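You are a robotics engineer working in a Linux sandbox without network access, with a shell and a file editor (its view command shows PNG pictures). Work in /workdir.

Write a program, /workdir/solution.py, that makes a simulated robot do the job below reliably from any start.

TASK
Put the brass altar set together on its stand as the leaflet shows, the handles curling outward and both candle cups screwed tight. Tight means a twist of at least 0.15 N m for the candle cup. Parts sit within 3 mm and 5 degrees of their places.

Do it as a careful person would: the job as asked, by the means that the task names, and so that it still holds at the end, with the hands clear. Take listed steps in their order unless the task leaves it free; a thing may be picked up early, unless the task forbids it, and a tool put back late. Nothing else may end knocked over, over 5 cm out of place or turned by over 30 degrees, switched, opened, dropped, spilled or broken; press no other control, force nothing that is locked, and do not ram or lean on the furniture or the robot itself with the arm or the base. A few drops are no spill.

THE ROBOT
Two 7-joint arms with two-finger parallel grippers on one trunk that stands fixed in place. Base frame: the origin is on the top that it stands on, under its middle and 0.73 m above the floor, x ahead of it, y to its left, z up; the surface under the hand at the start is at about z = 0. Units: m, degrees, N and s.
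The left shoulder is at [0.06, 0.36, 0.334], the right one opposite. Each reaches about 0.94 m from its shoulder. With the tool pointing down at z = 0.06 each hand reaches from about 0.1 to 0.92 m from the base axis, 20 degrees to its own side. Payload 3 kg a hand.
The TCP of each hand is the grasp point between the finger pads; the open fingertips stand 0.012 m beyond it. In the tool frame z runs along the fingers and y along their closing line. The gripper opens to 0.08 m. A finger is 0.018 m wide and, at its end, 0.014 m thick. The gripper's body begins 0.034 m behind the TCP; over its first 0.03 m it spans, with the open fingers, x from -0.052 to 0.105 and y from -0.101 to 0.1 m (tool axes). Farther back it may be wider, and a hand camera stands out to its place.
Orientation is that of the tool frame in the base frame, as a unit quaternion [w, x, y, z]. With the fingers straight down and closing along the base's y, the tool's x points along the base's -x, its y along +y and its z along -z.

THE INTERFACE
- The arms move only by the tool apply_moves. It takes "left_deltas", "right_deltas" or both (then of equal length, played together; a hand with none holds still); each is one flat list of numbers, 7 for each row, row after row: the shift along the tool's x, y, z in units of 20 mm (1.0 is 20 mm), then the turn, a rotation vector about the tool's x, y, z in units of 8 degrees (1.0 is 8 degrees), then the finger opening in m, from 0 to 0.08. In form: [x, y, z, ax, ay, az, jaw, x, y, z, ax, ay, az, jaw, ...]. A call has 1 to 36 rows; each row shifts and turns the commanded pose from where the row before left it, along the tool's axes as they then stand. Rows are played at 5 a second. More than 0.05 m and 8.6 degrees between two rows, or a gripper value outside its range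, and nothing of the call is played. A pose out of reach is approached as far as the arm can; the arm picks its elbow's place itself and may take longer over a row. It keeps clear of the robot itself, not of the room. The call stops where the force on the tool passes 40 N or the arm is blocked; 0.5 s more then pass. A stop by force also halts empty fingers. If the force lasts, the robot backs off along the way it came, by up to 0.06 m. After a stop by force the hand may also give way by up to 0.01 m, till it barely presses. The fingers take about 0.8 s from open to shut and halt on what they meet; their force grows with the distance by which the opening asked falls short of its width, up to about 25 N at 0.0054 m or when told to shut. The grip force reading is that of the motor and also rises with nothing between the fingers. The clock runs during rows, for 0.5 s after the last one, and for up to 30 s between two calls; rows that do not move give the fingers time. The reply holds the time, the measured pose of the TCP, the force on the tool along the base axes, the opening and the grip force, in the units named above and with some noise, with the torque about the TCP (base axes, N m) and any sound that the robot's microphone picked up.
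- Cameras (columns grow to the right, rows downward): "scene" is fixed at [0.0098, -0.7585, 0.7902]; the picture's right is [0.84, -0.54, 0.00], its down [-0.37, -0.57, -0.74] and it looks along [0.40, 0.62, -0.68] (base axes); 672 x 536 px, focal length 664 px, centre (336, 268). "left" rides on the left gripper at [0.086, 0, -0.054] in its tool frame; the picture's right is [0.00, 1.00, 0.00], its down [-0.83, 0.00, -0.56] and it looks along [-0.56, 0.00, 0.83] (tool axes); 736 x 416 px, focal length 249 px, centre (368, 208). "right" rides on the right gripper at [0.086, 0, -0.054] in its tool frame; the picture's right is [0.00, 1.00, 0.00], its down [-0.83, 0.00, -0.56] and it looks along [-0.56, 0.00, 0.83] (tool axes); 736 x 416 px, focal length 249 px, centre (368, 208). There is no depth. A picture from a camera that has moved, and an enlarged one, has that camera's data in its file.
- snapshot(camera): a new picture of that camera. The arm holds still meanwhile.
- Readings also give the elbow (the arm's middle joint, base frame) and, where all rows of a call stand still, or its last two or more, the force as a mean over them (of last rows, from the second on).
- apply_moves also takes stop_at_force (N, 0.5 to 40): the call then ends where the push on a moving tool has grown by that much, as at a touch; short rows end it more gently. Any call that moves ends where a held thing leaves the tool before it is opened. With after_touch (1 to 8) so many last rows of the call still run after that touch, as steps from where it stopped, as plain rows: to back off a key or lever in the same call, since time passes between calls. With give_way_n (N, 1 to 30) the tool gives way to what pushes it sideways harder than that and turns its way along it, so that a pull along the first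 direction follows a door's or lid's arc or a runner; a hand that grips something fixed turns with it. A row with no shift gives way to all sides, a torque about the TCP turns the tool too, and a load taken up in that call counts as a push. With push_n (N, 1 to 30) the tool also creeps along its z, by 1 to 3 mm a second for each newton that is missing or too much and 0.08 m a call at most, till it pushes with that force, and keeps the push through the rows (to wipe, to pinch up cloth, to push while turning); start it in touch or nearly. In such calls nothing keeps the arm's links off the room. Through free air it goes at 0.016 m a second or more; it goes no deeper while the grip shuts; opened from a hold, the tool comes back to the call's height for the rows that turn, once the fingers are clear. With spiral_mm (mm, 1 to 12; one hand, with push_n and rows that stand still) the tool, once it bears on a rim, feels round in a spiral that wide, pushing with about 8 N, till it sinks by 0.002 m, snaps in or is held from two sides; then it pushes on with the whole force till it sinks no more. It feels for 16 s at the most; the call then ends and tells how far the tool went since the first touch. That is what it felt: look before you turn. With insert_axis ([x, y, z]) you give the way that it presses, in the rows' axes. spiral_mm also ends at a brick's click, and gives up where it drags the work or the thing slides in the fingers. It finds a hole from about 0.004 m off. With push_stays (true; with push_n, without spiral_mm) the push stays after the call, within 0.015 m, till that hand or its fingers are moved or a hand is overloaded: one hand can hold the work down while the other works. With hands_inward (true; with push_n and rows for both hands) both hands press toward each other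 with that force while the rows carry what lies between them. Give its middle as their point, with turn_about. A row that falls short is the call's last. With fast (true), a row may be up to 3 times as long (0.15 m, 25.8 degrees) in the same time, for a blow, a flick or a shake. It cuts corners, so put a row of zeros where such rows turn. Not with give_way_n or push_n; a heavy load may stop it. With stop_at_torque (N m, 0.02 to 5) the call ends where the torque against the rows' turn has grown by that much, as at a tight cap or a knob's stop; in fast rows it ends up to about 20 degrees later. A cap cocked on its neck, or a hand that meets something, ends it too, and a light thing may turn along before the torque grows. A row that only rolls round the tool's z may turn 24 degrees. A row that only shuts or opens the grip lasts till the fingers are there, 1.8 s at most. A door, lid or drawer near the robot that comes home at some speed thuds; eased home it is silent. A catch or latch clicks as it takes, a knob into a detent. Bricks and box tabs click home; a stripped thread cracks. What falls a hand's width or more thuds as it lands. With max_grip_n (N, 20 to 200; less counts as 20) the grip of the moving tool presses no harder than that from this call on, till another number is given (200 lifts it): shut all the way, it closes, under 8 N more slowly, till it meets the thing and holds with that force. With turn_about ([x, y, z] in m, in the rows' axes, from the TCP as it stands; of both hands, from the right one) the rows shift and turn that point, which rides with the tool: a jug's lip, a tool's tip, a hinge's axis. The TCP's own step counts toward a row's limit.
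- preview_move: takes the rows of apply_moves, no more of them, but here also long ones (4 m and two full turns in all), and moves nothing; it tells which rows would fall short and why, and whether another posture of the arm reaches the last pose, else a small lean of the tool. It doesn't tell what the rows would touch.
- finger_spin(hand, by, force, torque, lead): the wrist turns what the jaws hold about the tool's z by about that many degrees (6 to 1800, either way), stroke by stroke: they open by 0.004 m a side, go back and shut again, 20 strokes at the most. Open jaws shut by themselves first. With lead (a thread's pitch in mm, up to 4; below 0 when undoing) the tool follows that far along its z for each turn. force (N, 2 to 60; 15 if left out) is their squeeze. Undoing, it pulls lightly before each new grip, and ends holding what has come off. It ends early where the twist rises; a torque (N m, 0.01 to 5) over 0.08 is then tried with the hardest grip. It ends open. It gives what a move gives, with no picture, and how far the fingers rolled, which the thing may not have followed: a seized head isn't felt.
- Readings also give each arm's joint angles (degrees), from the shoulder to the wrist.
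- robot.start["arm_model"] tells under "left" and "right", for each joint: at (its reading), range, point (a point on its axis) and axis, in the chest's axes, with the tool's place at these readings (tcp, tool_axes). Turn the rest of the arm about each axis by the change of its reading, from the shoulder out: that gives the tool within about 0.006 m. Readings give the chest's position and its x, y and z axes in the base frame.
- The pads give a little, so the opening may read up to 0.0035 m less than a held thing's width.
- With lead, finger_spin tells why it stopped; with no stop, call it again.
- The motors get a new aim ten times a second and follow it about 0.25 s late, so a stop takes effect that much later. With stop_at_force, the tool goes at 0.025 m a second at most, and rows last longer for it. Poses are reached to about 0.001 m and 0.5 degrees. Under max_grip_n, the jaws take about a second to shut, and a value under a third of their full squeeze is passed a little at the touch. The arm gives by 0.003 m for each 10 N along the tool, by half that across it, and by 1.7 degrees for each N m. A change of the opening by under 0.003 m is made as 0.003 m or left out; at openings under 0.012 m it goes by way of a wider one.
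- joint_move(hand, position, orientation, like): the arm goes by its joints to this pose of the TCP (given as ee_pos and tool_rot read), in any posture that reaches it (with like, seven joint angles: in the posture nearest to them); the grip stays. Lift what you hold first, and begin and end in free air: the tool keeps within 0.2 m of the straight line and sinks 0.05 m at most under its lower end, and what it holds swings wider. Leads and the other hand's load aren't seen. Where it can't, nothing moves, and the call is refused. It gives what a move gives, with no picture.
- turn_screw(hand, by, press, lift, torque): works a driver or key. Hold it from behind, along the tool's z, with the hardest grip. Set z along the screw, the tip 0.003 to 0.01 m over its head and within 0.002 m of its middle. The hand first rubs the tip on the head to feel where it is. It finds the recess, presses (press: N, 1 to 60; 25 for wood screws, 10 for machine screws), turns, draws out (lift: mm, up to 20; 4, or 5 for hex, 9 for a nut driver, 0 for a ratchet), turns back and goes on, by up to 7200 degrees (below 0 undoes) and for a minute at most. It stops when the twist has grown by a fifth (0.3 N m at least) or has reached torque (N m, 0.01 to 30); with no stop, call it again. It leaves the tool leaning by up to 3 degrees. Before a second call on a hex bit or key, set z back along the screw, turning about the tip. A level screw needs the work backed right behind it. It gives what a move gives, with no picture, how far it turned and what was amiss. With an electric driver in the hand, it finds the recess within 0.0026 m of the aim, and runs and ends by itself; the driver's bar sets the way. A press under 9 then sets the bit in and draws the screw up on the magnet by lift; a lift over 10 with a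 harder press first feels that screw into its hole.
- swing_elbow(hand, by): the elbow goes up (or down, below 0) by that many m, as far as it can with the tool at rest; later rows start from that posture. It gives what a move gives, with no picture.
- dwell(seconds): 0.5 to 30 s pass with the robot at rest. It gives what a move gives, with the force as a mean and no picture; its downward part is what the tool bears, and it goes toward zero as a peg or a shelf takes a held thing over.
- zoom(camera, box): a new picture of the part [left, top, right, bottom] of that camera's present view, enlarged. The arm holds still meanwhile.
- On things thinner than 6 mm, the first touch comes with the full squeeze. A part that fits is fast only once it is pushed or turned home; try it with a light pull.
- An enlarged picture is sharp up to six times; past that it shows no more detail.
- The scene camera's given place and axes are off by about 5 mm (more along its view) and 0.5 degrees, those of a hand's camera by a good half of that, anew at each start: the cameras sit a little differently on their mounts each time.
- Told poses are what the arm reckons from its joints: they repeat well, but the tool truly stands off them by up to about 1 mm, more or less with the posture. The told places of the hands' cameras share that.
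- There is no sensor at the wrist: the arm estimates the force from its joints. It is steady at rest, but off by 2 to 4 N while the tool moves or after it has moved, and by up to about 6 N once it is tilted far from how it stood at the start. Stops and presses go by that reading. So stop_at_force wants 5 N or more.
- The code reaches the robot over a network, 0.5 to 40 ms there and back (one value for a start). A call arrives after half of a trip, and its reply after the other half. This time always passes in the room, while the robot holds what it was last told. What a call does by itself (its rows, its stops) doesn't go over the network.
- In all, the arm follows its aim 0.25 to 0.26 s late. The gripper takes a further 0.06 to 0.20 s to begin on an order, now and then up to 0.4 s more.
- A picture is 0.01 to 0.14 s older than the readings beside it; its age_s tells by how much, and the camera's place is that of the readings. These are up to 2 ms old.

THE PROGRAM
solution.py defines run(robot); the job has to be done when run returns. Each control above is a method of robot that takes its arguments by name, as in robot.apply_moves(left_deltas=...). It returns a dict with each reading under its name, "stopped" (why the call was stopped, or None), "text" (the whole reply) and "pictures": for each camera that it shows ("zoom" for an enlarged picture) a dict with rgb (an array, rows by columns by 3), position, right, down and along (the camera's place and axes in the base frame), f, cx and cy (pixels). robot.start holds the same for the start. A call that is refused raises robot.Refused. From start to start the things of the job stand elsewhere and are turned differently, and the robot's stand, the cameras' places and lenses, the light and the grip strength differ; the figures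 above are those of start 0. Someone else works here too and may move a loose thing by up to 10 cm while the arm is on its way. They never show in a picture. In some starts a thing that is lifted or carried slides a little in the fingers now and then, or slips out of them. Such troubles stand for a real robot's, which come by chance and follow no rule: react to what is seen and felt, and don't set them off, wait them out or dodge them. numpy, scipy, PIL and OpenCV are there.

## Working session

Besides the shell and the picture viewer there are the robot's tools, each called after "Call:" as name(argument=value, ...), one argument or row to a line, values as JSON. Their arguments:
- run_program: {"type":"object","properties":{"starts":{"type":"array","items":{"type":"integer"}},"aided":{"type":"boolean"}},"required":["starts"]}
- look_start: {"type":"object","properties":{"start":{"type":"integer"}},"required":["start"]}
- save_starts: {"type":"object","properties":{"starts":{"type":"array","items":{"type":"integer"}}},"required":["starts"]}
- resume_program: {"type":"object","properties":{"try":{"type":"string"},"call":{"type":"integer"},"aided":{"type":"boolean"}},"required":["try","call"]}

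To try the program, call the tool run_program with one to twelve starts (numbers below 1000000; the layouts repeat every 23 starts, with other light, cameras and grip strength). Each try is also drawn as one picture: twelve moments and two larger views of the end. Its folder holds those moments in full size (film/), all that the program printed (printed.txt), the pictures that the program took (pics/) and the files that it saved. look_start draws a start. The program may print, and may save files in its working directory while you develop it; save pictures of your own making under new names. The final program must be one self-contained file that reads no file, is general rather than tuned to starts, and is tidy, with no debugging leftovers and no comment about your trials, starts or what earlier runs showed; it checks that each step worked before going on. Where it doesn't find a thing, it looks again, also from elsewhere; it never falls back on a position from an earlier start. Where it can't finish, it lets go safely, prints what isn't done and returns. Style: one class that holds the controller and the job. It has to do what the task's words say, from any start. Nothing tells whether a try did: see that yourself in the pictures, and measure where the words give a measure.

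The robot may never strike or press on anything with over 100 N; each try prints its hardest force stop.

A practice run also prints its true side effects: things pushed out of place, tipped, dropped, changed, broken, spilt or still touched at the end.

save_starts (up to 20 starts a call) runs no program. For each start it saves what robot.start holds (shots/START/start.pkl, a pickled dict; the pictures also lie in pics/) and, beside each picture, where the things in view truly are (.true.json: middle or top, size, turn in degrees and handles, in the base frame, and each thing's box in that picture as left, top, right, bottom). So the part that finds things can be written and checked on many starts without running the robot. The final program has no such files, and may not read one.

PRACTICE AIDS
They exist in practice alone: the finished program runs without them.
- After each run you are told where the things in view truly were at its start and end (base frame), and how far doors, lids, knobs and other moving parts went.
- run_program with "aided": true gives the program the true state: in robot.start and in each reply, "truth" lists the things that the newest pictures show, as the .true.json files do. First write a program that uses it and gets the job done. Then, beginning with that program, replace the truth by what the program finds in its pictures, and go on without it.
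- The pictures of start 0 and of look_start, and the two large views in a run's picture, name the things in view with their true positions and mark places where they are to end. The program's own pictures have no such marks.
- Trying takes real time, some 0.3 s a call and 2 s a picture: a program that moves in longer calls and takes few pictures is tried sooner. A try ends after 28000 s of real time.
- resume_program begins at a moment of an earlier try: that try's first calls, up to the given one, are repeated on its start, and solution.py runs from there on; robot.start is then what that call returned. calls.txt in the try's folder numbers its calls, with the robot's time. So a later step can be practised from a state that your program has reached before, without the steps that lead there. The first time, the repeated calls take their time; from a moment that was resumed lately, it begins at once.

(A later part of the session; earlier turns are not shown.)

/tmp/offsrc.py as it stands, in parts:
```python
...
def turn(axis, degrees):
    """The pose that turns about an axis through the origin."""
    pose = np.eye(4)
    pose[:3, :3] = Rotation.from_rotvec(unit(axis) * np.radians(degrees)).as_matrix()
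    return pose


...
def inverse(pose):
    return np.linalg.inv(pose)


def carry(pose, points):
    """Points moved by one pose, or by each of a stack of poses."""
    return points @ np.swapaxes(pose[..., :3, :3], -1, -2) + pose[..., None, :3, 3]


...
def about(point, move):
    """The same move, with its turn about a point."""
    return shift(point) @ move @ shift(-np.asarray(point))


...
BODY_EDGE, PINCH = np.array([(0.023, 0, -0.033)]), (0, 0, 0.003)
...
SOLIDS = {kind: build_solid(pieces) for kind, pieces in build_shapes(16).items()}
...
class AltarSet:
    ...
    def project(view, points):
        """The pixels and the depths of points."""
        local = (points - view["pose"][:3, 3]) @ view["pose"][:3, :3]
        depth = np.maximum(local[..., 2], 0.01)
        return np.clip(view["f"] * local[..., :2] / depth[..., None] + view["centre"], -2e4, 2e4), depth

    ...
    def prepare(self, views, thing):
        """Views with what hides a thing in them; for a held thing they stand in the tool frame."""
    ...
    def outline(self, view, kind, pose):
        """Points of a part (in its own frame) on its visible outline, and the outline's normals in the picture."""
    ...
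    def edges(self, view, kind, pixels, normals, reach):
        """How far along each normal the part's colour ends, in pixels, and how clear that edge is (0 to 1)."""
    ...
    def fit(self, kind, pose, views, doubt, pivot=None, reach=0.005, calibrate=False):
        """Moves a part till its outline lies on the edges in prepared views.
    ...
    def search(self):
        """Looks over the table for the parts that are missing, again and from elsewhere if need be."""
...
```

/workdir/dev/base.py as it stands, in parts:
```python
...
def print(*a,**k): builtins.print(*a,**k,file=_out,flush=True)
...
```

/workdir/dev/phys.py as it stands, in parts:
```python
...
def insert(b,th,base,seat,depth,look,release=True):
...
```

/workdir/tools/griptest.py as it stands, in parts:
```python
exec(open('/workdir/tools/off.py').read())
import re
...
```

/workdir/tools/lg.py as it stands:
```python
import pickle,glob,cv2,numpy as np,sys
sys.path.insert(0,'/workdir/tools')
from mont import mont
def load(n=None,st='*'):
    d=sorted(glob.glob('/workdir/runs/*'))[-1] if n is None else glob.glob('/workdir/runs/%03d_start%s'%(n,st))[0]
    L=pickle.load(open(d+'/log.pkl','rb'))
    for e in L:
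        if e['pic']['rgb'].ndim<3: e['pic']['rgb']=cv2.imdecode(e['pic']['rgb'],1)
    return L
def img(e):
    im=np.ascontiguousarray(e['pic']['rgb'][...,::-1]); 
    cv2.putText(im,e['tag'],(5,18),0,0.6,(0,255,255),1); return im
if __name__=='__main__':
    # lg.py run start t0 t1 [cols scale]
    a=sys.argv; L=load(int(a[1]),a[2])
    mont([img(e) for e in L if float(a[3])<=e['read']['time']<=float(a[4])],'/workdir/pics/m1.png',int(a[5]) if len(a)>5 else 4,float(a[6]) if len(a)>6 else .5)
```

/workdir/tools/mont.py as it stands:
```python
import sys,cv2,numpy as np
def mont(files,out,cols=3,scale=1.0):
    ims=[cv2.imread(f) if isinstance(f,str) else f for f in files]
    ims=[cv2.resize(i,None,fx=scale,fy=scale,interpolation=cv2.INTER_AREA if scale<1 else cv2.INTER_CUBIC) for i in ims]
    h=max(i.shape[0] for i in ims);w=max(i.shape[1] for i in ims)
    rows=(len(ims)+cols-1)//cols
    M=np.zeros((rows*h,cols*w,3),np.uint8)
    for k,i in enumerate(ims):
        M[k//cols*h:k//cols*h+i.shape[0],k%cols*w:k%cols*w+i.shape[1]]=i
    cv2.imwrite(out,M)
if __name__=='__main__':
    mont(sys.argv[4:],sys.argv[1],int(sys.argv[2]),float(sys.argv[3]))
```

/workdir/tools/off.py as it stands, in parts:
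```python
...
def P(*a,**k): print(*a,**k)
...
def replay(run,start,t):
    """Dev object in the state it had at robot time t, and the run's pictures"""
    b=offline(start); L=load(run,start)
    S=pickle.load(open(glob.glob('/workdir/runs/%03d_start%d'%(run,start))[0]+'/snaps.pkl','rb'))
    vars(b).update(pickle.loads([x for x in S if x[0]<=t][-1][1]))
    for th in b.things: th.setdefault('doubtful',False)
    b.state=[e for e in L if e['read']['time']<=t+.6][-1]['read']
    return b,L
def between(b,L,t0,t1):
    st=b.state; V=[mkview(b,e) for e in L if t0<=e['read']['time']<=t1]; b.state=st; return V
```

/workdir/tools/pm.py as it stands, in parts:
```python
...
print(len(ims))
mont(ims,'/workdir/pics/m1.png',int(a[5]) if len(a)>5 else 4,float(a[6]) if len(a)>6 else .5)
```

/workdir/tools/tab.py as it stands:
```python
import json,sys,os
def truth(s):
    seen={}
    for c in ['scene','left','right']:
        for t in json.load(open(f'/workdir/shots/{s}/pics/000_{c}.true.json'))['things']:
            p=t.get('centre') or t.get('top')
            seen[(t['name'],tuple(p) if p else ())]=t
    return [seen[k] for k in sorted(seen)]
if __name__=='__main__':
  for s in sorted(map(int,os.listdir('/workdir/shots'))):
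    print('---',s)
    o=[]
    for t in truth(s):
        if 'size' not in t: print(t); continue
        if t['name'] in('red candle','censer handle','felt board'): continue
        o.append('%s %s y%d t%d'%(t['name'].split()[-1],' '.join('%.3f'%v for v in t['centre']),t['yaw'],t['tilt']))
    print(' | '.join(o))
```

```bash
cd /workdir; cat > /tmp/t1.py <<'E'
exec(open('/workdir/tools/off.py').read())
b,L=replay(38,105,605.9)
b.note=lambda *a:0
th=b.load['left']; P(th['kind'], th['grip'].round(4))
V=between(b,L,605,606.9); P(len(V))
v=V[-1]
b.state=[e for e in L if e['read']['time']<=606.9][-1]['read']
views=b.prepare([v],th)
g=th['grip']
def ov(pose,px=420,size=.03):
    w=views[0]
    uv,d=b.project(w,carry(pose,SOLIDS['cup']['middle'][None])[0]); 
    uv,d=b.project(w,np.array(PINCH)); k=px/(2*size*w['f']/d)
    M=np.array([[k,0,px/2-k*uv[0]],[0,k,px/2-k*uv[1]]])
    im=np.ascontiguousarray(w['rgb'][...,::-1]).clip(0,255).astype(np.uint8)
    im[w['hidden']>0]//=2
    im=cv2.warpAffine(im,M,(px,px),flags=cv2.INTER_CUBIC)
    p,n=b.outline(w,'cup',pose); uv,d=b.project(w,carry(pose,p)); o,c=b.edges(w,'cup',uv,n,3)
    for a,cc in zip(uv,c):
        f=lambda q:((M[:,:2]@q+M[:,2])*8).round().astype(int).tolist()
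        cv2.circle(im,f(a),10,(255,255,0) if cc>.3 else (0,0,255),-1,cv2.LINE_AA,3)
    return im
ims=[ov(g)]
f=b.fit('cup',g,views,(0.001,0.001,0.001,0.5,0.3,0.5),PINCH); P('nom',f['match'],f['count']); ims.append(ov(f['pose']))
for a in (0,-15,15,30):
    f=b.fit('cup',about(PINCH,turn(Y,a))@g,views,(0.003,0.001,0.003,2,8,2),PINCH)
    P(a,f['match'],f['count'],(f['pose']-g)[:3,3]*1000,Rotation.from_matrix((f['pose']@inverse(g))[:3,:3]).as_rotvec(degrees=True)); ims.append(ov(f['pose']))
mont(ims,'/workdir/pics/m1.png',3,1)
E
python3 /tmp/t1.py
```

```text
cup [[ 0.711 -0.094  0.697 -0.018]
 [-0.128 -0.992 -0.003 -0.   ]
 [ 0.691 -0.087 -0.717  0.028]
 [ 0.     0.     0.     1.   ]]
1
nom 0.7835051546391752 97
0 0.8350515463917526 97 [-0.677  0.046 -0.18 ] [ 0.025 -1.374  0.032]
-15 1.0 95 [-7.485  0.039 -6.601] [ -0.007 -16.521   0.016]
15 0.4297520661157025 121 [ 7.153 -0.016  4.296] [ 0.032 14.744  0.004]
30 0.3706896551724138 116 [14.2   -0.059  5.909] [ 0.021 28.867 -0.007]
```

View /workdir/pics/m1.png

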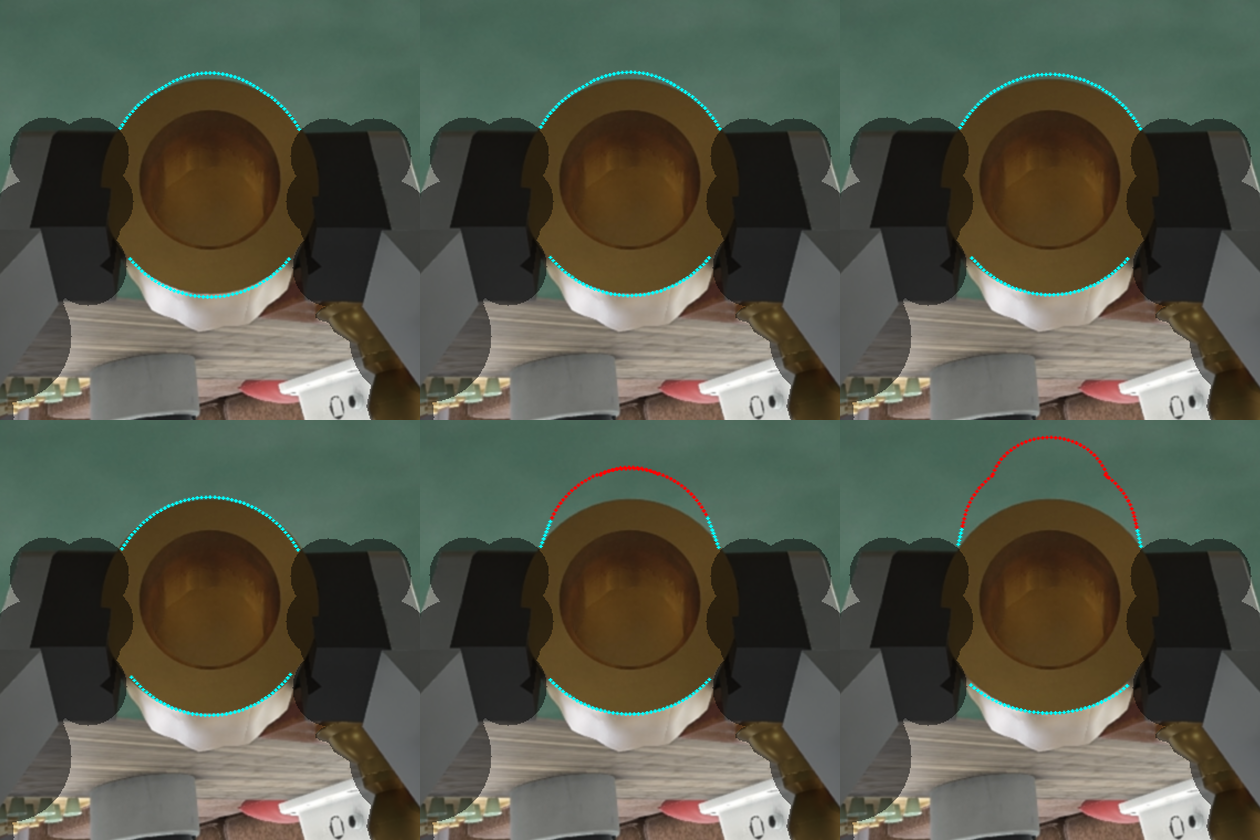

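```bash
cd /workdir; df -h . | tail -1; ls runs/*/log.pkl | wc -l; cat > /tmp/t2.py <<'E'
import glob,re,collections
import numpy as np
rows=collections.defaultdict(list)
for f in sorted(glob.glob('/workdir/runs/0[23][0-9]_*/out.txt')):
    run=f.split('/')[-2]
    if int(run[:3])<28: continue
    style=None
    for l in open(f):
        m=re.search(r'approach (\w+) (\w+) (-?\d+)',l)
        if m: style=int(m.group(3))
        m=re.search(r'\[(\d+) \d+\] in hand (\w+) ([\d.]+) (\d+) foot \[(.*?)\] \[(.*?)\]',l)
        if m:
            foot=np.array(m.group(5).split(),float); rot=np.array(m.group(6).split(),float)
            rows[m.group(2)].append((run,int(m.group(1)),style,float(m.group(3)),int(m.group(4)),foot,rot))
for k,R in rows.items():
    print(k,len(R),'big',sum(np.linalg.norm(r[6])>2 or np.linalg.norm(r[5])>2 for r in R))
c=collections.defaultdict(list)
for r in rows['cup']: c[r[2]].append(r)
for s,R in sorted(c.items()): print(s,len(R),np.percentile([r[3] for r in R],[0,10,50]).round(2))
for k in rows:
  for r in rows[k]:
    if np.linalg.norm(r[6])>2 or np.linalg.norm(r[5])>2.0: print(k,*r[:5],r[5].round(1),r[6].round(1))
E
python3 /tmp/t2.py
```

```text
/dev/vda        252G   11G   72G  13% /
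94
censer 121 big 10
handle 180 big 33
lid 107 big 17
stem 181 big 7
pan 190 big 9
cup 394 big 22
candle 170 big 8
-105 6 [0.12 0.38 0.72]
-90 22 [0.77 0.82 0.9 ]
-75 24 [0.64 0.77 0.88]
-60 14 [0.52 0.66 0.9 ]
-50 32 [0.29 0.83 0.93]
-40 30 [0.85 0.89 0.96]
-30 4 [0.75 0.81 0.98]
0 185 [0.09 0.63 0.85]
15 2 [0.78 0.79 0.82]
60 18 [0.   0.99 1.  ]
75 20 [0.5  0.53 1.  ]
90 12 [0.7  0.76 0.86]
105 2 [0.82 0.82 0.84]
910 6 [0.83 0.84 0.87]
1075 2 [0.88 0.88 0.88]
1090 6 [0.78 0.8  0.91]
3880 5 [0.66 0.76 0.95]
4120 2 [0.87 0.88 0.9 ]
4910 2 [0.82 0.84 0.91]
censer 028_start31 214 -90 0.78 502 [-0.9 -1.3 14.9] [-0.2 -9.1 -0.4]
censer 028_start31 256 -60 0.8 416 [ 1.7 -0.8  2.3] [ 0.2 -0.  -0.3]
censer 032_start46 256 -70 0.83 525 [ 0.9 -1.1  1.7] [-0.1 -0.7 -0.2]
censer 034_start46 242 -70 0.84 272 [-70.2  -1.   65.8] [  0.1 -59.3  -0.2]
censer 034_start46 253 -70 0.87 407 [-13.3   0.3   1.6] [-0.1 -7.4  0.1]
censer 034_start46 254 -70 0.95 422 [ 3.5 -0.3 11. ] [0.2 1.3 0. ]
censer 034_start49 180 60 0.89 419 [ 1.7 -0.7  4.5] [0.1 3.2 0.3]
censer 034_start54 293 -60 0.81 422 [-1.   0.3  3.8] [ 0.3 -2.1  0.3]
censer 034_start65 233 -60 0.71 494 [1.7 0.2 1.5] [-0.1  0.1 -0.1]
censer 034_start65 242 -60 0.65 318 [-50.3   0.3  44.7] [ -0.2 -39.6  -0. ]
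handle 028_start29 317 0 1.0 131 [-2.9 -0.7  0.1] [ 0.  -3.5 -0. ]
handle 028_start29 363 0 0.91 231 [-0.   2.8  0.2] [-0.4 -0.   0. ]
handle 028_start31 358 0 0.99 157 [-2.5 -0.   0.1] [ 0.1 -3.   0.1]
handle 028_start33 216 0 0.97 132 [-2.8 -0.5  0.3] [ 0.  -3.5  0.2]
handle 028_start33 524 0 0.92 144 [-1.3 -2.  -0.1] [ 0.6 -1.4 -0.2]
handle 028_start37 262 0 0.93 139 [-2.7  0.2  0.5] [-0.1 -3.5 -0.1]
handle 028_start39 278 0 0.96 151 [-2.   0.7 -0.2] [-0.  -2.1  0.1]
handle 028_start41 262 0 1.0 153 [-2.6  0.   0. ] [-0.2 -3.  -0. ]
handle 028_start43 332 0 0.89 130 [-2.1  0.1 -0.2] [-0.2 -2.3 -0. ]
handle 028_start45 306 0 1.0 136 [-2.9  0.1  0.4] [ 0.1 -3.7 -0. ]
handle 032_start25 235 0 0.9 134 [-2.1 -0.8 -0.2] [ 0.4 -2.2  0. ]
handle 032_start25 237 0 0.97 36 [-1.3  0.   0.7] [-0.  -2.2  0. ]
handle 032_start27 232 0 1.0 150 [-2.5  0.1 -0. ] [ 0.1 -2.8  0.1]
handle 032_start32 199 0 0.97 131 [-2.5 -0.1  0.1] [ 0.  -2.9 -0. ]
handle 032_start34 284 0 1.0 150 [-2.6  0.3  0.2] [-0.1 -3.1  0.1]
handle 032_start38 285 0 0.92 148 [-2.1 -0.  -0.2] [ 0.2 -2.2  0.1]
handle 032_start43 347 0 0.96 143 [-4.1  2.   0.9] [-0.6 -5.7  0.1]
handle 034_start46 334 0 0.97 39 [-1.2 -0.   0.7] [-0. -2. -0.]
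handle 034_start47 429 0 0.86 152 [-2.1  0.2 -0.2] [ 0.2 -2.2  0.1]
handle 034_start49 279 0 1.0 139 [-2.4  0.2 -0.1] [ 0.2 -2.7  0.1]
handle 034_start51 316 0 0.94 190 [-0.3 -2.6 -0.1] [ 0.2 -0.   0. ]
handle 034_start51 364 0 1.0 140 [-2.5  0.   0.2] [-0.2 -3.1 -0.1]
handle 034_start52 198 0 0.93 139 [-2.1  0.7 -0.2] [-0.2 -2.2  0.1]
handle 034_start54 392 0 1.0 138 [-2.4 -0.1  0.5] [-0.  -3.2  0. ]
handle 034_start58 488 0 0.97 141 [-2.3 -0.7  0.7] [ 0.3 -3.3  0. ]
handle 034_start67 308 0 1.0 134 [-2.4 -0.2  0.5] [ 0.1 -3.2 -0. ]
handle 036_start73 216 0 0.99 158 [-2.4  0.2 -0. ] [-0.4 -2.7 -0.1]
handle 036_start76 274 0 0.96 141 [-2.8  0.1  0.2] [-0.  -3.4  0.1]
handle 036_start80 267 0 1.0 137 [-2.4  1.   0.4] [-0.3 -3.   0.1]
handle 036_start83 263 0 0.93 137 [-2.5 -0.1 -0. ] [ 0.4 -2.8  0. ]
handle 036_start85 312 0 0.93 142 [-1.9  0.8 -0.2] [-0.  -2.1  0.1]
handle 036_start87 335 0 1.0 154 [-1.9 -0.   0.4] [ 0.2 -2.4  0.1]
handle 036_start89 268 0 1.0 141 [-2.2  0.4  0.4] [-0.1 -2.9  0.1]
lid 028_start33 572 45 0.98 143 [1.4 0.3 0.3] [-0.1  8.5 -0.2]
lid 028_start41 366 45 1.0 130 [0.6 0.2 0.5] [-0.1  8.3 -0.1]
lid 028_start41 372 45 0.75 48 [-4.  -0.   2.1] [-0.   3.5  0. ]
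lid 028_start45 368 45 0.8 45 [-7.3  0.1  4.6] [-0.1 -1.8 -0.1]
lid 028_start45 379 45 0.99 134 [ 7.  -0.2 -3.6] [0.1 5.2 0.1]
lid 032_start36 352 45 0.7 43 [-4.   0.3  2.5] [-0.2  3.3 -0.2]
lid 034_start56 309 45 0.99 145 [ 1.2 -0.   0. ] [-0.   8.9  0. ]
lid 036_start71 301 45 0.78 45 [-7.2  0.5  4.7] [-0.3 -1.8 -0.3]
lid 036_start71 312 45 0.96 135 [ 5.7 -0.8 -3.9] [0.5 4.3 0.5]
lid 036_start71 317 45 0.78 51 [ 3.4  0.1 -2. ] [-0.1  6.9 -0. ]
lid 036_start71 349 45 1.0 146 [ 3.  -0.4  4.5] [0.3 2.  0.2]
lid 036_start73 318 45 0.97 69 [-0.6 -0.1  7.9] [ 0.1 -7.8  0. ]
lid 036_start73 320 45 0.71 21 [-20.1   0.4  -1.6] [ -0.2 -25.   -0.2]
lid 036_start82 322 45 0.73 41 [-3.5 -0.   3.1] [0.  4.2 0. ]
lid 036_start82 333 45 0.97 143 [ 6.4 -0.4 -1. ] [0.2 6.6 0.3]
lid 038_start105 351 45 0.68 41 [-7.3  0.3  4.5] [-0.1 -2.  -0.2]
lid 038_start105 352 45 0.92 91 [ 2.5 -0.2  3.4] [ 0.1 -4.2  0.2]
stem 032_start34 396 -15 0.8 162 [-1.6 -0.   4.3] [ 0.2  3.2 -0.2]
stem 034_start46 584 1060 1.0 149 [ 1.  -0.1  2.1] [-0.3  2.2 -0.2]
stem 035_start53 631 1060 1.0 149 [ 1.4 -0.2  4.3] [0.1 4.  0.1]
stem 036_start73 470 30 0.84 128 [-1.8  0.2 -1. ] [ 0.1 -1.7  0.1]
stem 036_start80 379 -15 0.72 159 [-0.5  0.2  2.2] [ 0.1  3.3 -0.1]
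stem 036_start83 385 -30 0.85 168 [3.3 0.  5.5] [ 0.1  5.5 -0.2]
stem 036_start87 450 30 1.0 121 [-0.5 -0.1 -4.5] [ 0.1 -4.6  0. ]
pan 028_start30 679 30 0.8 188 [-1.8  0.3  0.7] [-0.1  3.5 -0.2]
pan 029_start37 525 -90 0.8 160 [-3.2 -0.   4.8] [ 0.  -3.6 -0.1]
pan 031_start37 640 -90 0.8 132 [-3.1 -0.   4.9] [ 0. -3. -0.]
pan 031_start37 655 -90 0.81 163 [-0.4 -0.1  1.1] [-0.  -3.1  0. ]
pan 031_start37 675 -90 0.69 166 [-0.7  0.   1.3] [-0.  -3.8 -0. ]
pan 031_start37 696 -90 0.71 126 [-0.6 -0.   1.6] [ -0.  -12.9   0.1]
pan 034_start46 698 -10 0.75 162 [-0.4 -0.3  0.3] [-0.4 -3.2  0. ]
pan 034_start46 748 -20 0.93 150 [-1.3 -0.1 -0.2] [-0.1 -3.8  0. ]
pan 034_start52 548 -10 0.9 120 [0.1 3.6 0.5] [-0.5  0.4 -0.4]
cup 028_start36 1087 60 1.0 86 [-2.3 -0.   1.9] [-0.   0.9  0. ]
cup 028_start36 1138 0 0.74 91 [-9.4  0.1  3.7] [-0.1 -4.8 -0. ]
cup 028_start36 1342 0 0.88 112 [-0.2  0.   3.4] [-0.   4.9 -0. ]
cup 028_start36 2428 0 0.71 100 [-8.7  0.2  2.1] [-0.2 -4.  -0.1]
cup 028_start36 2616 0 0.92 83 [-6.9  0.   1.8] [-0.1 -7.8 -0. ]
cup 028_start36 2776 0 0.72 83 [-6.1 -0.   1.6] [ 0.1 -6.8 -0. ]
cup 028_start36 2785 0 0.95 110 [ 3.2  0.2 -1.7] [-0.1  2.1 -0. ]
cup 028_start36 2890 0 0.81 113 [ 0.7 -0.   4. ] [0.  6.1 0. ]
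cup 028_start36 3049 0 0.74 82 [-6.5  0.2  2.5] [-0.1 -1.1 -0. ]
cup 028_start36 3628 0 0.82 119 [0.  0.  3.6] [-0.1  5.5  0. ]
cup 028_start36 3640 0 0.85 130 [ 0.7 -0.   2.9] [-0.1 -1.   0. ]
cup 028_start45 682 60 0.97 38 [-1.8  0.1  4. ] [-0.   1.1  0. ]
cup 032_start27 798 75 1.0 66 [-1.2  0.2  9.6] [ 0.1 12.2  0.1]
cup 032_start36 852 75 0.98 90 [-2.8  0.  11.9] [ 0.  13.4  0. ]
cup 032_start36 854 75 1.0 87 [-2.6 -0.1  0.2] [-0.  -0.3  0. ]
cup 032_start44 677 3880 0.95 60 [-4.1  0.2  1.7] [-0.2  5.2 -0.2]
cup 032_start44 683 3880 1.0 78 [-7.7  0.3  9.6] [-0.2 -6.1 -0.2]
cup 034_start46 997 -50 0.95 110 [-0.3 -0.1  1.7] [-0.  -2.2  0. ]
cup 034_start49 615 1075 0.89 80 [ 0.7 -0.1  8.8] [ 0.1 13.1  0.1]
cup 034_start52 792 -90 0.86 76 [-0.8  0.   4.3] [-0.  -2.2 -0. ]
cup 036_start85 633 75 1.0 89 [1.2 0.5 6.5] [ 0.1 12.3  0.3]
cup 038_start105 606 75 1.0 94 [ 7.5  0.1 16.9] [ 0.  30.8  0.1]
candle 028_start37 902 -15 0.85 150 [-0.6  0.2  1.3] [ 0.   4.6 -0.1]
candle 032_start34 981 -15 0.79 155 [-1.4 -0.2  2. ] [ 0.4  3.6 -0.3]
candle 032_start38 1069 -15 0.91 193 [-1.7  0.4  1.5] [ 0.  -1.9 -0. ]
candle 033_start38 1078 -15 0.93 193 [-1.5  0.9  1.2] [-0.4 -1.7  0.1]
candle 034_start54 1080 -15 0.92 140 [-4.7  0.3  0.5] [-0.  -4.4  0. ]
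candle 036_start83 884 -15 0.85 151 [-0.7  0.2  1.2] [-0.   4.5 -0.1]
candle 036_start85 993 -15 0.82 153 [-1.  -0.   1.5] [ 0.2  4.1 -0.2]
candle 036_start86 1079 -15 0.82 148 [-1.  -0.3  1.7] [ 0.4  3.9 -0.2]
```

```bash
cd /workdir; cat > /tmp/t3.py <<'E'
import glob,re,collections,sys
import numpy as np,cv2
sys.path.insert(0,'/workdir/tools')
from lg import load
from mont import mont
ims=[]
for f in sorted(glob.glob('/workdir/runs/0[23][0-9]_*/out.txt')):
    run=f.split('/')[-2]
    if int(run[:3])<28 or run=='028_start36': continue
    style=None;L=None;first=False
    for l in open(f):
        m=re.search(r'approach (\w+) (\w+) (-?\d+)',l)
        if m: style=int(m.group(3)); first=True
        m=re.search(r'\[(\d+) \d+\] in hand cup ([\d.]+) (\d+) foot \[(.*?)\] \[(.*?)\]',l)
        if m and first and style in (40,50,60,75,1075,90,1060):
            first=False
            L=L or load(int(run[:3]),run.split('start')[1])
            e=min(L,key=lambda e:abs(e['read']['time']-int(m.group(1))))
            im=np.ascontiguousarray(e['pic']['rgb'][...,::-1])[40:380,200:540].copy()
            cv2.putText(im,'%s %d %s r%.0f'%(run.replace('start',''),style,m.group(2),float(m.group(5).split()[1])),(3,20),0,.7,(0,255,255),2)
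            ims.append(im)
        if style in (60,75,1075) and ('pressed' in l or 'spiral' in l or 'set down' in l) and L and first is False and 'cup' in last: print(run,style,l[:50].strip())
        if '=======' in l: last=l
mont(ims,'/workdir/pics/m1.png',7,.7)
E
python3 /tmp/t3.py
```

```text
028_start30 75 [951 1458] pressed [-0.3 -1.1  1.1] miss [-0.4 -0.
028_start45 60 [670 1088] pressed [-0.4 -0.2  3. ] miss [-0.2 -0.
028_start45 60 [671 1091] pressed [-0.4 -0.2  3. ] miss [-0.2 -0.
028_start45 60 [676 1107] spiral [-0.252 -0.189  3.01 ]  stopped
028_start45 60 [677 1111] pressed [-0.3 -0.2  3. ] miss [-0.2 -0.
028_start45 60 [686 1130] pressed [-0.4  1.4 -0.3] miss [ 0.4  0.
032_start27 75 [814 1189] pressed [-0.1  0.5  5.4] miss [-0.5  0.
032_start27 75 [816 1191] pressed [-0.1  0.5  5.3] miss [-0.5  0.
032_start27 75 [830 1228] spiral [-3.427  0.719 -3.662]  head pan
032_start36 75 [778 1123] pressed [ 0.3 -0.4  2.8] miss [ 0.2 -0.
032_start36 75 [779 1125] pressed [ 0.3 -0.4  2.8] miss [ 0.2 -0.
032_start36 75 [784 1136] spiral [ 0.34  -0.361  2.817]  stopped
032_start36 75 [785 1139] pressed [ 0.3 -0.4  2.8] miss [ 0.2 -0.
032_start36 75 [794 1153] pressed [ 0.2 -0.8  3. ] miss [0.1 0.1
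032_start36 75 [795 1156] pressed [ 0.2 -0.8  3. ] miss [0.1 0.1
032_start36 75 [800 1169] spiral [ 0.174 -1.021  2.952]  stopped
032_start36 75 [801 1172] pressed [ 0.2 -0.9  3. ] miss [0.1 0.1
032_start36 75 [811 1190] pressed [-0.6 -1.4  8.3] miss [-0.1  0.
032_start36 75 [813 1194] pressed [-0.3 -1.3  4.3] miss [-0.1  0.
032_start36 75 [814 1198] pressed [-0.3 -1.3  4.4] miss [-0.1  0.
032_start36 75 [831 1244] spiral [-1.109 -2.356  5.141]  right [
032_start36 75 [832 1247] pressed [-1.  -2.4  4.2] miss [-0.1  0.
032_start36 75 [842 1261] pressed [-0.2 -0.9  9. ] miss [-0.3 -0.
032_start36 75 [843 1263] pressed [-0.1 -1.1  8.8] miss [-0.3 -0.
032_start36 75 [848 1277] spiral [-0.425 -1.583  4.479]  stopped
032_start36 75 [849 1280] pressed [-0.4 -1.6  4.5] miss [-0.3 -0.
032_start36 75 [859 1295] set down [-0.781 -0.333 -2.198] right [
034_start49 1075 [628 1017] pressed [0.3 0.1 5. ] miss [-0.2  0.2
034_start49 1075 [629 1019] pressed [0.4 0.1 5. ] miss [-0.2  0.2
034_start49 1075 [637 1038] spiral [-2.488 -0.089 -4.375]  stopped
034_start68 60 [619 999] pressed [ 0.6 -0.   0.1] miss [ 0.2 -0.2
036_start82 75 [753 1214] pressed [ 0.8 -0.7  1. ] miss [ 0.5 -0.
036_start85 75 [647 1045] set down [-0.213 -0.619  0.21 ] left [0
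038_start105 75 [618 699] pressed [ 1.3 -0.4 -4.8] miss [ 0.3 -0.6
038_start105 60 [887 967] pressed [1.  0.1 2.4] miss [ 0.2 -0.4  0
```

View /workdir/pics/m1.png

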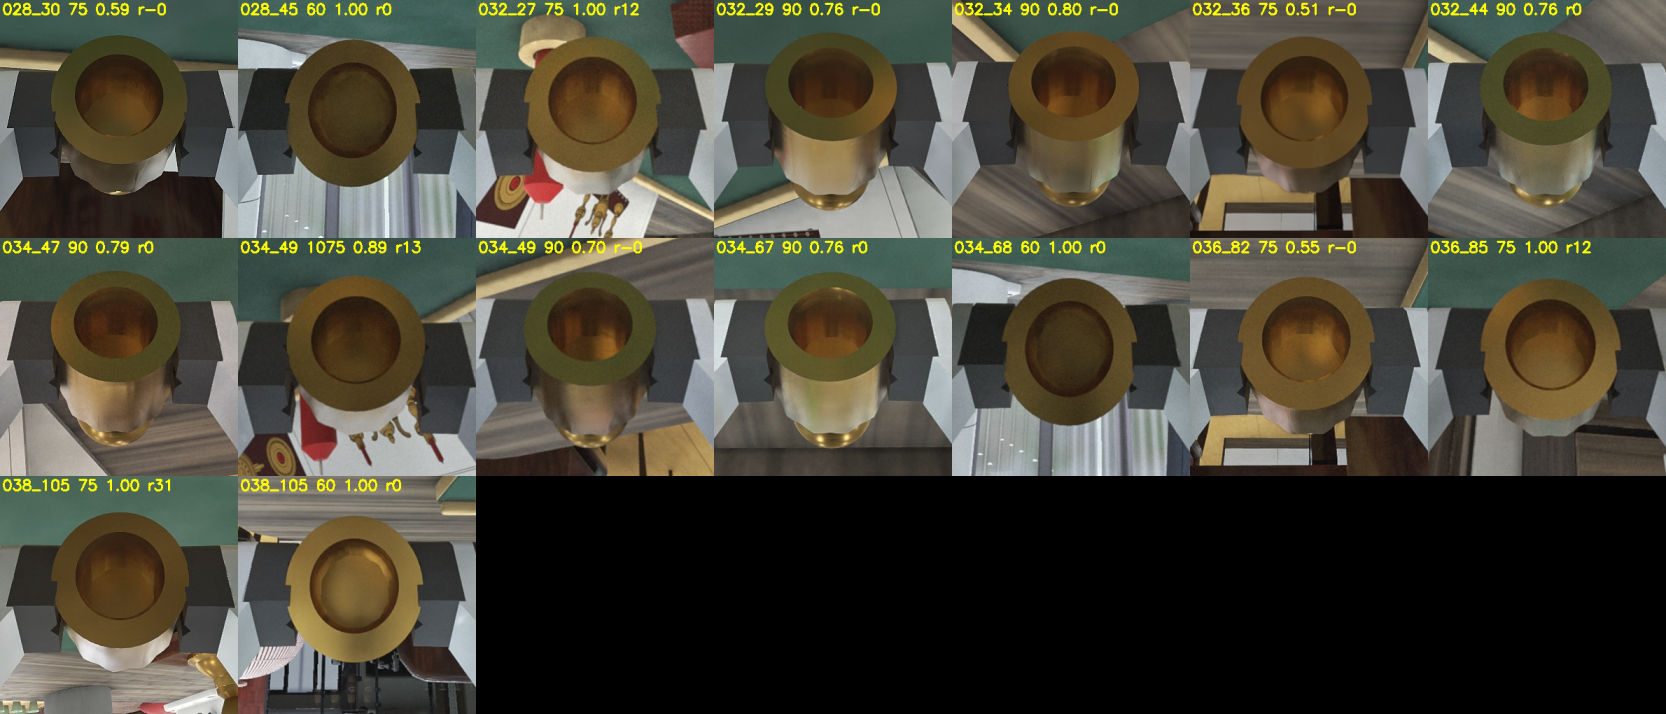

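```bash
cd /workdir; cat > /tmp/t4.py <<'E'
import glob,re,collections,sys
import numpy as np,cv2
sys.path.insert(0,'/workdir/tools')
from lg import load
from mont import mont
H=collections.defaultdict(list); ST=collections.defaultdict(collections.Counter)
for f in sorted(glob.glob('/workdir/runs/03[4-9]_*/out.txt')):
    run=f.split('/')[-2]; prev=None
    for l in open(f):
        m=re.search(r'approach (\w+) (\w+) (-?\d+)',l)
        if m: kind,style=m.group(1),int(m.group(3)); ST[kind][style]+=1
        m=re.search(r'(pressed|spiral) \[(.*?)\]',l)
        if m: prev=(m.group(1),float(m.group(2).split()[2]),style,run)
        elif prev and 'measure '+kind in l: H[kind].append(prev); prev=None
        else: prev=None
for k,R in H.items():
    z=np.array([r[1] for r in R]); print(k,len(z),np.percentile(z,[0,10,50,90,100]).round(1),[r for r in R if r[1]<-2.2][:6])
for k in ST: print(k,dict(ST[k]))
ims=[]
for run,st,ts in ((28,41,(366,372)),(34,56,(309,)),(36,71,(295,301,312,317)),(38,105,(344,351,352))):
    L=load(run,st)
    for t in ts:
        e=min(L,key=lambda e:abs(e['read']['time']-t))
        im=np.ascontiguousarray(e['pic']['rgb'][...,::-1])[:,130:610].copy()
        cv2.putText(im,'%d_%d %d'%(run,st,e['read']['time']),(3,20),0,.7,(0,255,255),2); ims.append(im)
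mont(ims,'/workdir/pics/m1.png',5,.7)
E
python3 /tmp/t4.py; grep -A22 "======= lid" runs/036_start71/out.txt | cut -c1-130 | head -30
```

```text
censer 25 [-1.2 -0.4 -0.1  0.4  0.9] []
handle 50 [-0.7  0.   0.5  1.   2.5] []
lid 25 [-0.8 -0.5  0.2  1.3  2.2] []
stem 49 [-1.7 -0.6  0.1  0.6  3.1] []
pan 48 [-1.2 -0.9 -0.3  0.4  1.2] []
cup 46 [-4.8 -0.8 -0.   0.6  2.4] [('pressed', -2.9, -50, '034_start46'), ('spiral', -4.375, 1075, '034_start49'), ('pressed', -4.8, 75, '038_start105')]
candle 44 [0.1 0.5 0.8 1.4 2.5] []
censer {-70: 2, 0: 10, 1910: 1, 80: 2, 20: 6, 60: 1, 2890: 2, 70: 1, 10: 6, 910: 1, -90: 1, -60: 3, 1890: 1}
handle {0: 36, 15: 14}
lid {60: 1, 30: 6, 15: 9, 0: 2, 45: 8, -15: 1, -30: 1}
stem {925: 1, 1060: 7, 940: 1, 30: 11, 2955: 1, -30: 2, 0: 20, 15: 1, 1045: 5, 6090: 1, -15: 1}
pan {-10: 6, -20: 1, 45: 15, 30: 4, 0: 15, 20: 8, 10: 5, -30: 1}
cup {-75: 8, 0: 45, 4120: 1, -50: 7, 90: 3, -40: 9, 1075: 1, -90: 7, -60: 3, -30: 2, 3880: 1, 60: 2, 105: 1, 75: 3, 1090: 2, 910: 1, -105: 1}
candle {15: 21, -15: 16, 0: 7}
[264 631] ======= lid 0
[281 650] inspect lid [ 0.324 -0.41   0.04 ] 3 lid 0.95 0.86 [ 0.325 -0.409  0.012] lean 0.5 lid1 2424/0.95/1.00 lid1 2423/0.95/1.
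[281 654] plan lid 2 1 0.8 0.8
[287 658] approach lid right 45 open 0.037 cost 0.0
[288 659] measure lid 0.97 230 [ 0.344 -0.468 -0.239] 0.1
[294 665] at grip None [-0.141 -0.279 -0.014]
[297 670] lifted right [ 0.328 -0.41   0.115] F [1.1, 0.4, -2.9] w 0.0182 q [-11   7  -1 148   2  69   1] 
[297 671] in hand lid 0.97 137 foot [ 0.423  0.087 -0.467] [-0.014 -0.015 -0.012] w 0.0182
[297 671] carry 0.2
[301 680] in hand lid 0.78 45 foot [-7.202  0.485  4.652] [-0.296 -1.775 -0.299] w 0.0182
[301 680] carry 0.0
[302 683] in hand lid 0.72 47 foot [0.071 0.014 0.139] [-0.001  0.01  -0.002] w 0.0182
[302 683] measure censer 0.78 143 [0.192 0.42  0.132] 0.1
[307 691] pressed [ 0.1  0.3 -7.5] miss [0.4 0.2 0.2] right [ 0.337 -0.002  0.166] F [1.0, 2.4, -0.2] w 0.0182 q [ 50  26   0 109 
[312 701] in hand lid 0.96 135 foot [ 5.669 -0.796 -3.921] [0.508 4.291 0.483] w 0.0182
[312 701] carry 0.2
[317 709] in hand lid 0.78 51 foot [ 3.395  0.07  -1.986] [-0.078  6.872 -0.041] w 0.0182
[317 709] carry 0.0
[320 714] in hand lid 0.72 54 foot [0.015 0.022 0.028] [-0.002  0.013 -0.001] w 0.0182
[320 714] measure censer 0.88 142 [-0.12  -0.08   0.102] 0.0
[324 724] pressed [0.  1.  3.5] miss [0.6 0.3 0.1] right [ 0.333 -0.006  0.167] F [1.1, 1.7, -1.1] w 0.018 q [ 54  17   0 120  -3 
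[326 727] pressed [0.3 0.9 3.4] miss [0.6 0.3 0.1] right [ 0.334 -0.006  0.167] F [2.5, 3.9, -1.9] w 0.018 q [ 54  17   0 120  -3 
[343 788] spiral [ 0.227 -1.758  3.39 ]  right [ 0.334 -0.008  0.167] F [0.9, 4.8, 7.3] w 0.018 q [ 52  17   2 121  -4  77  -5] 
```

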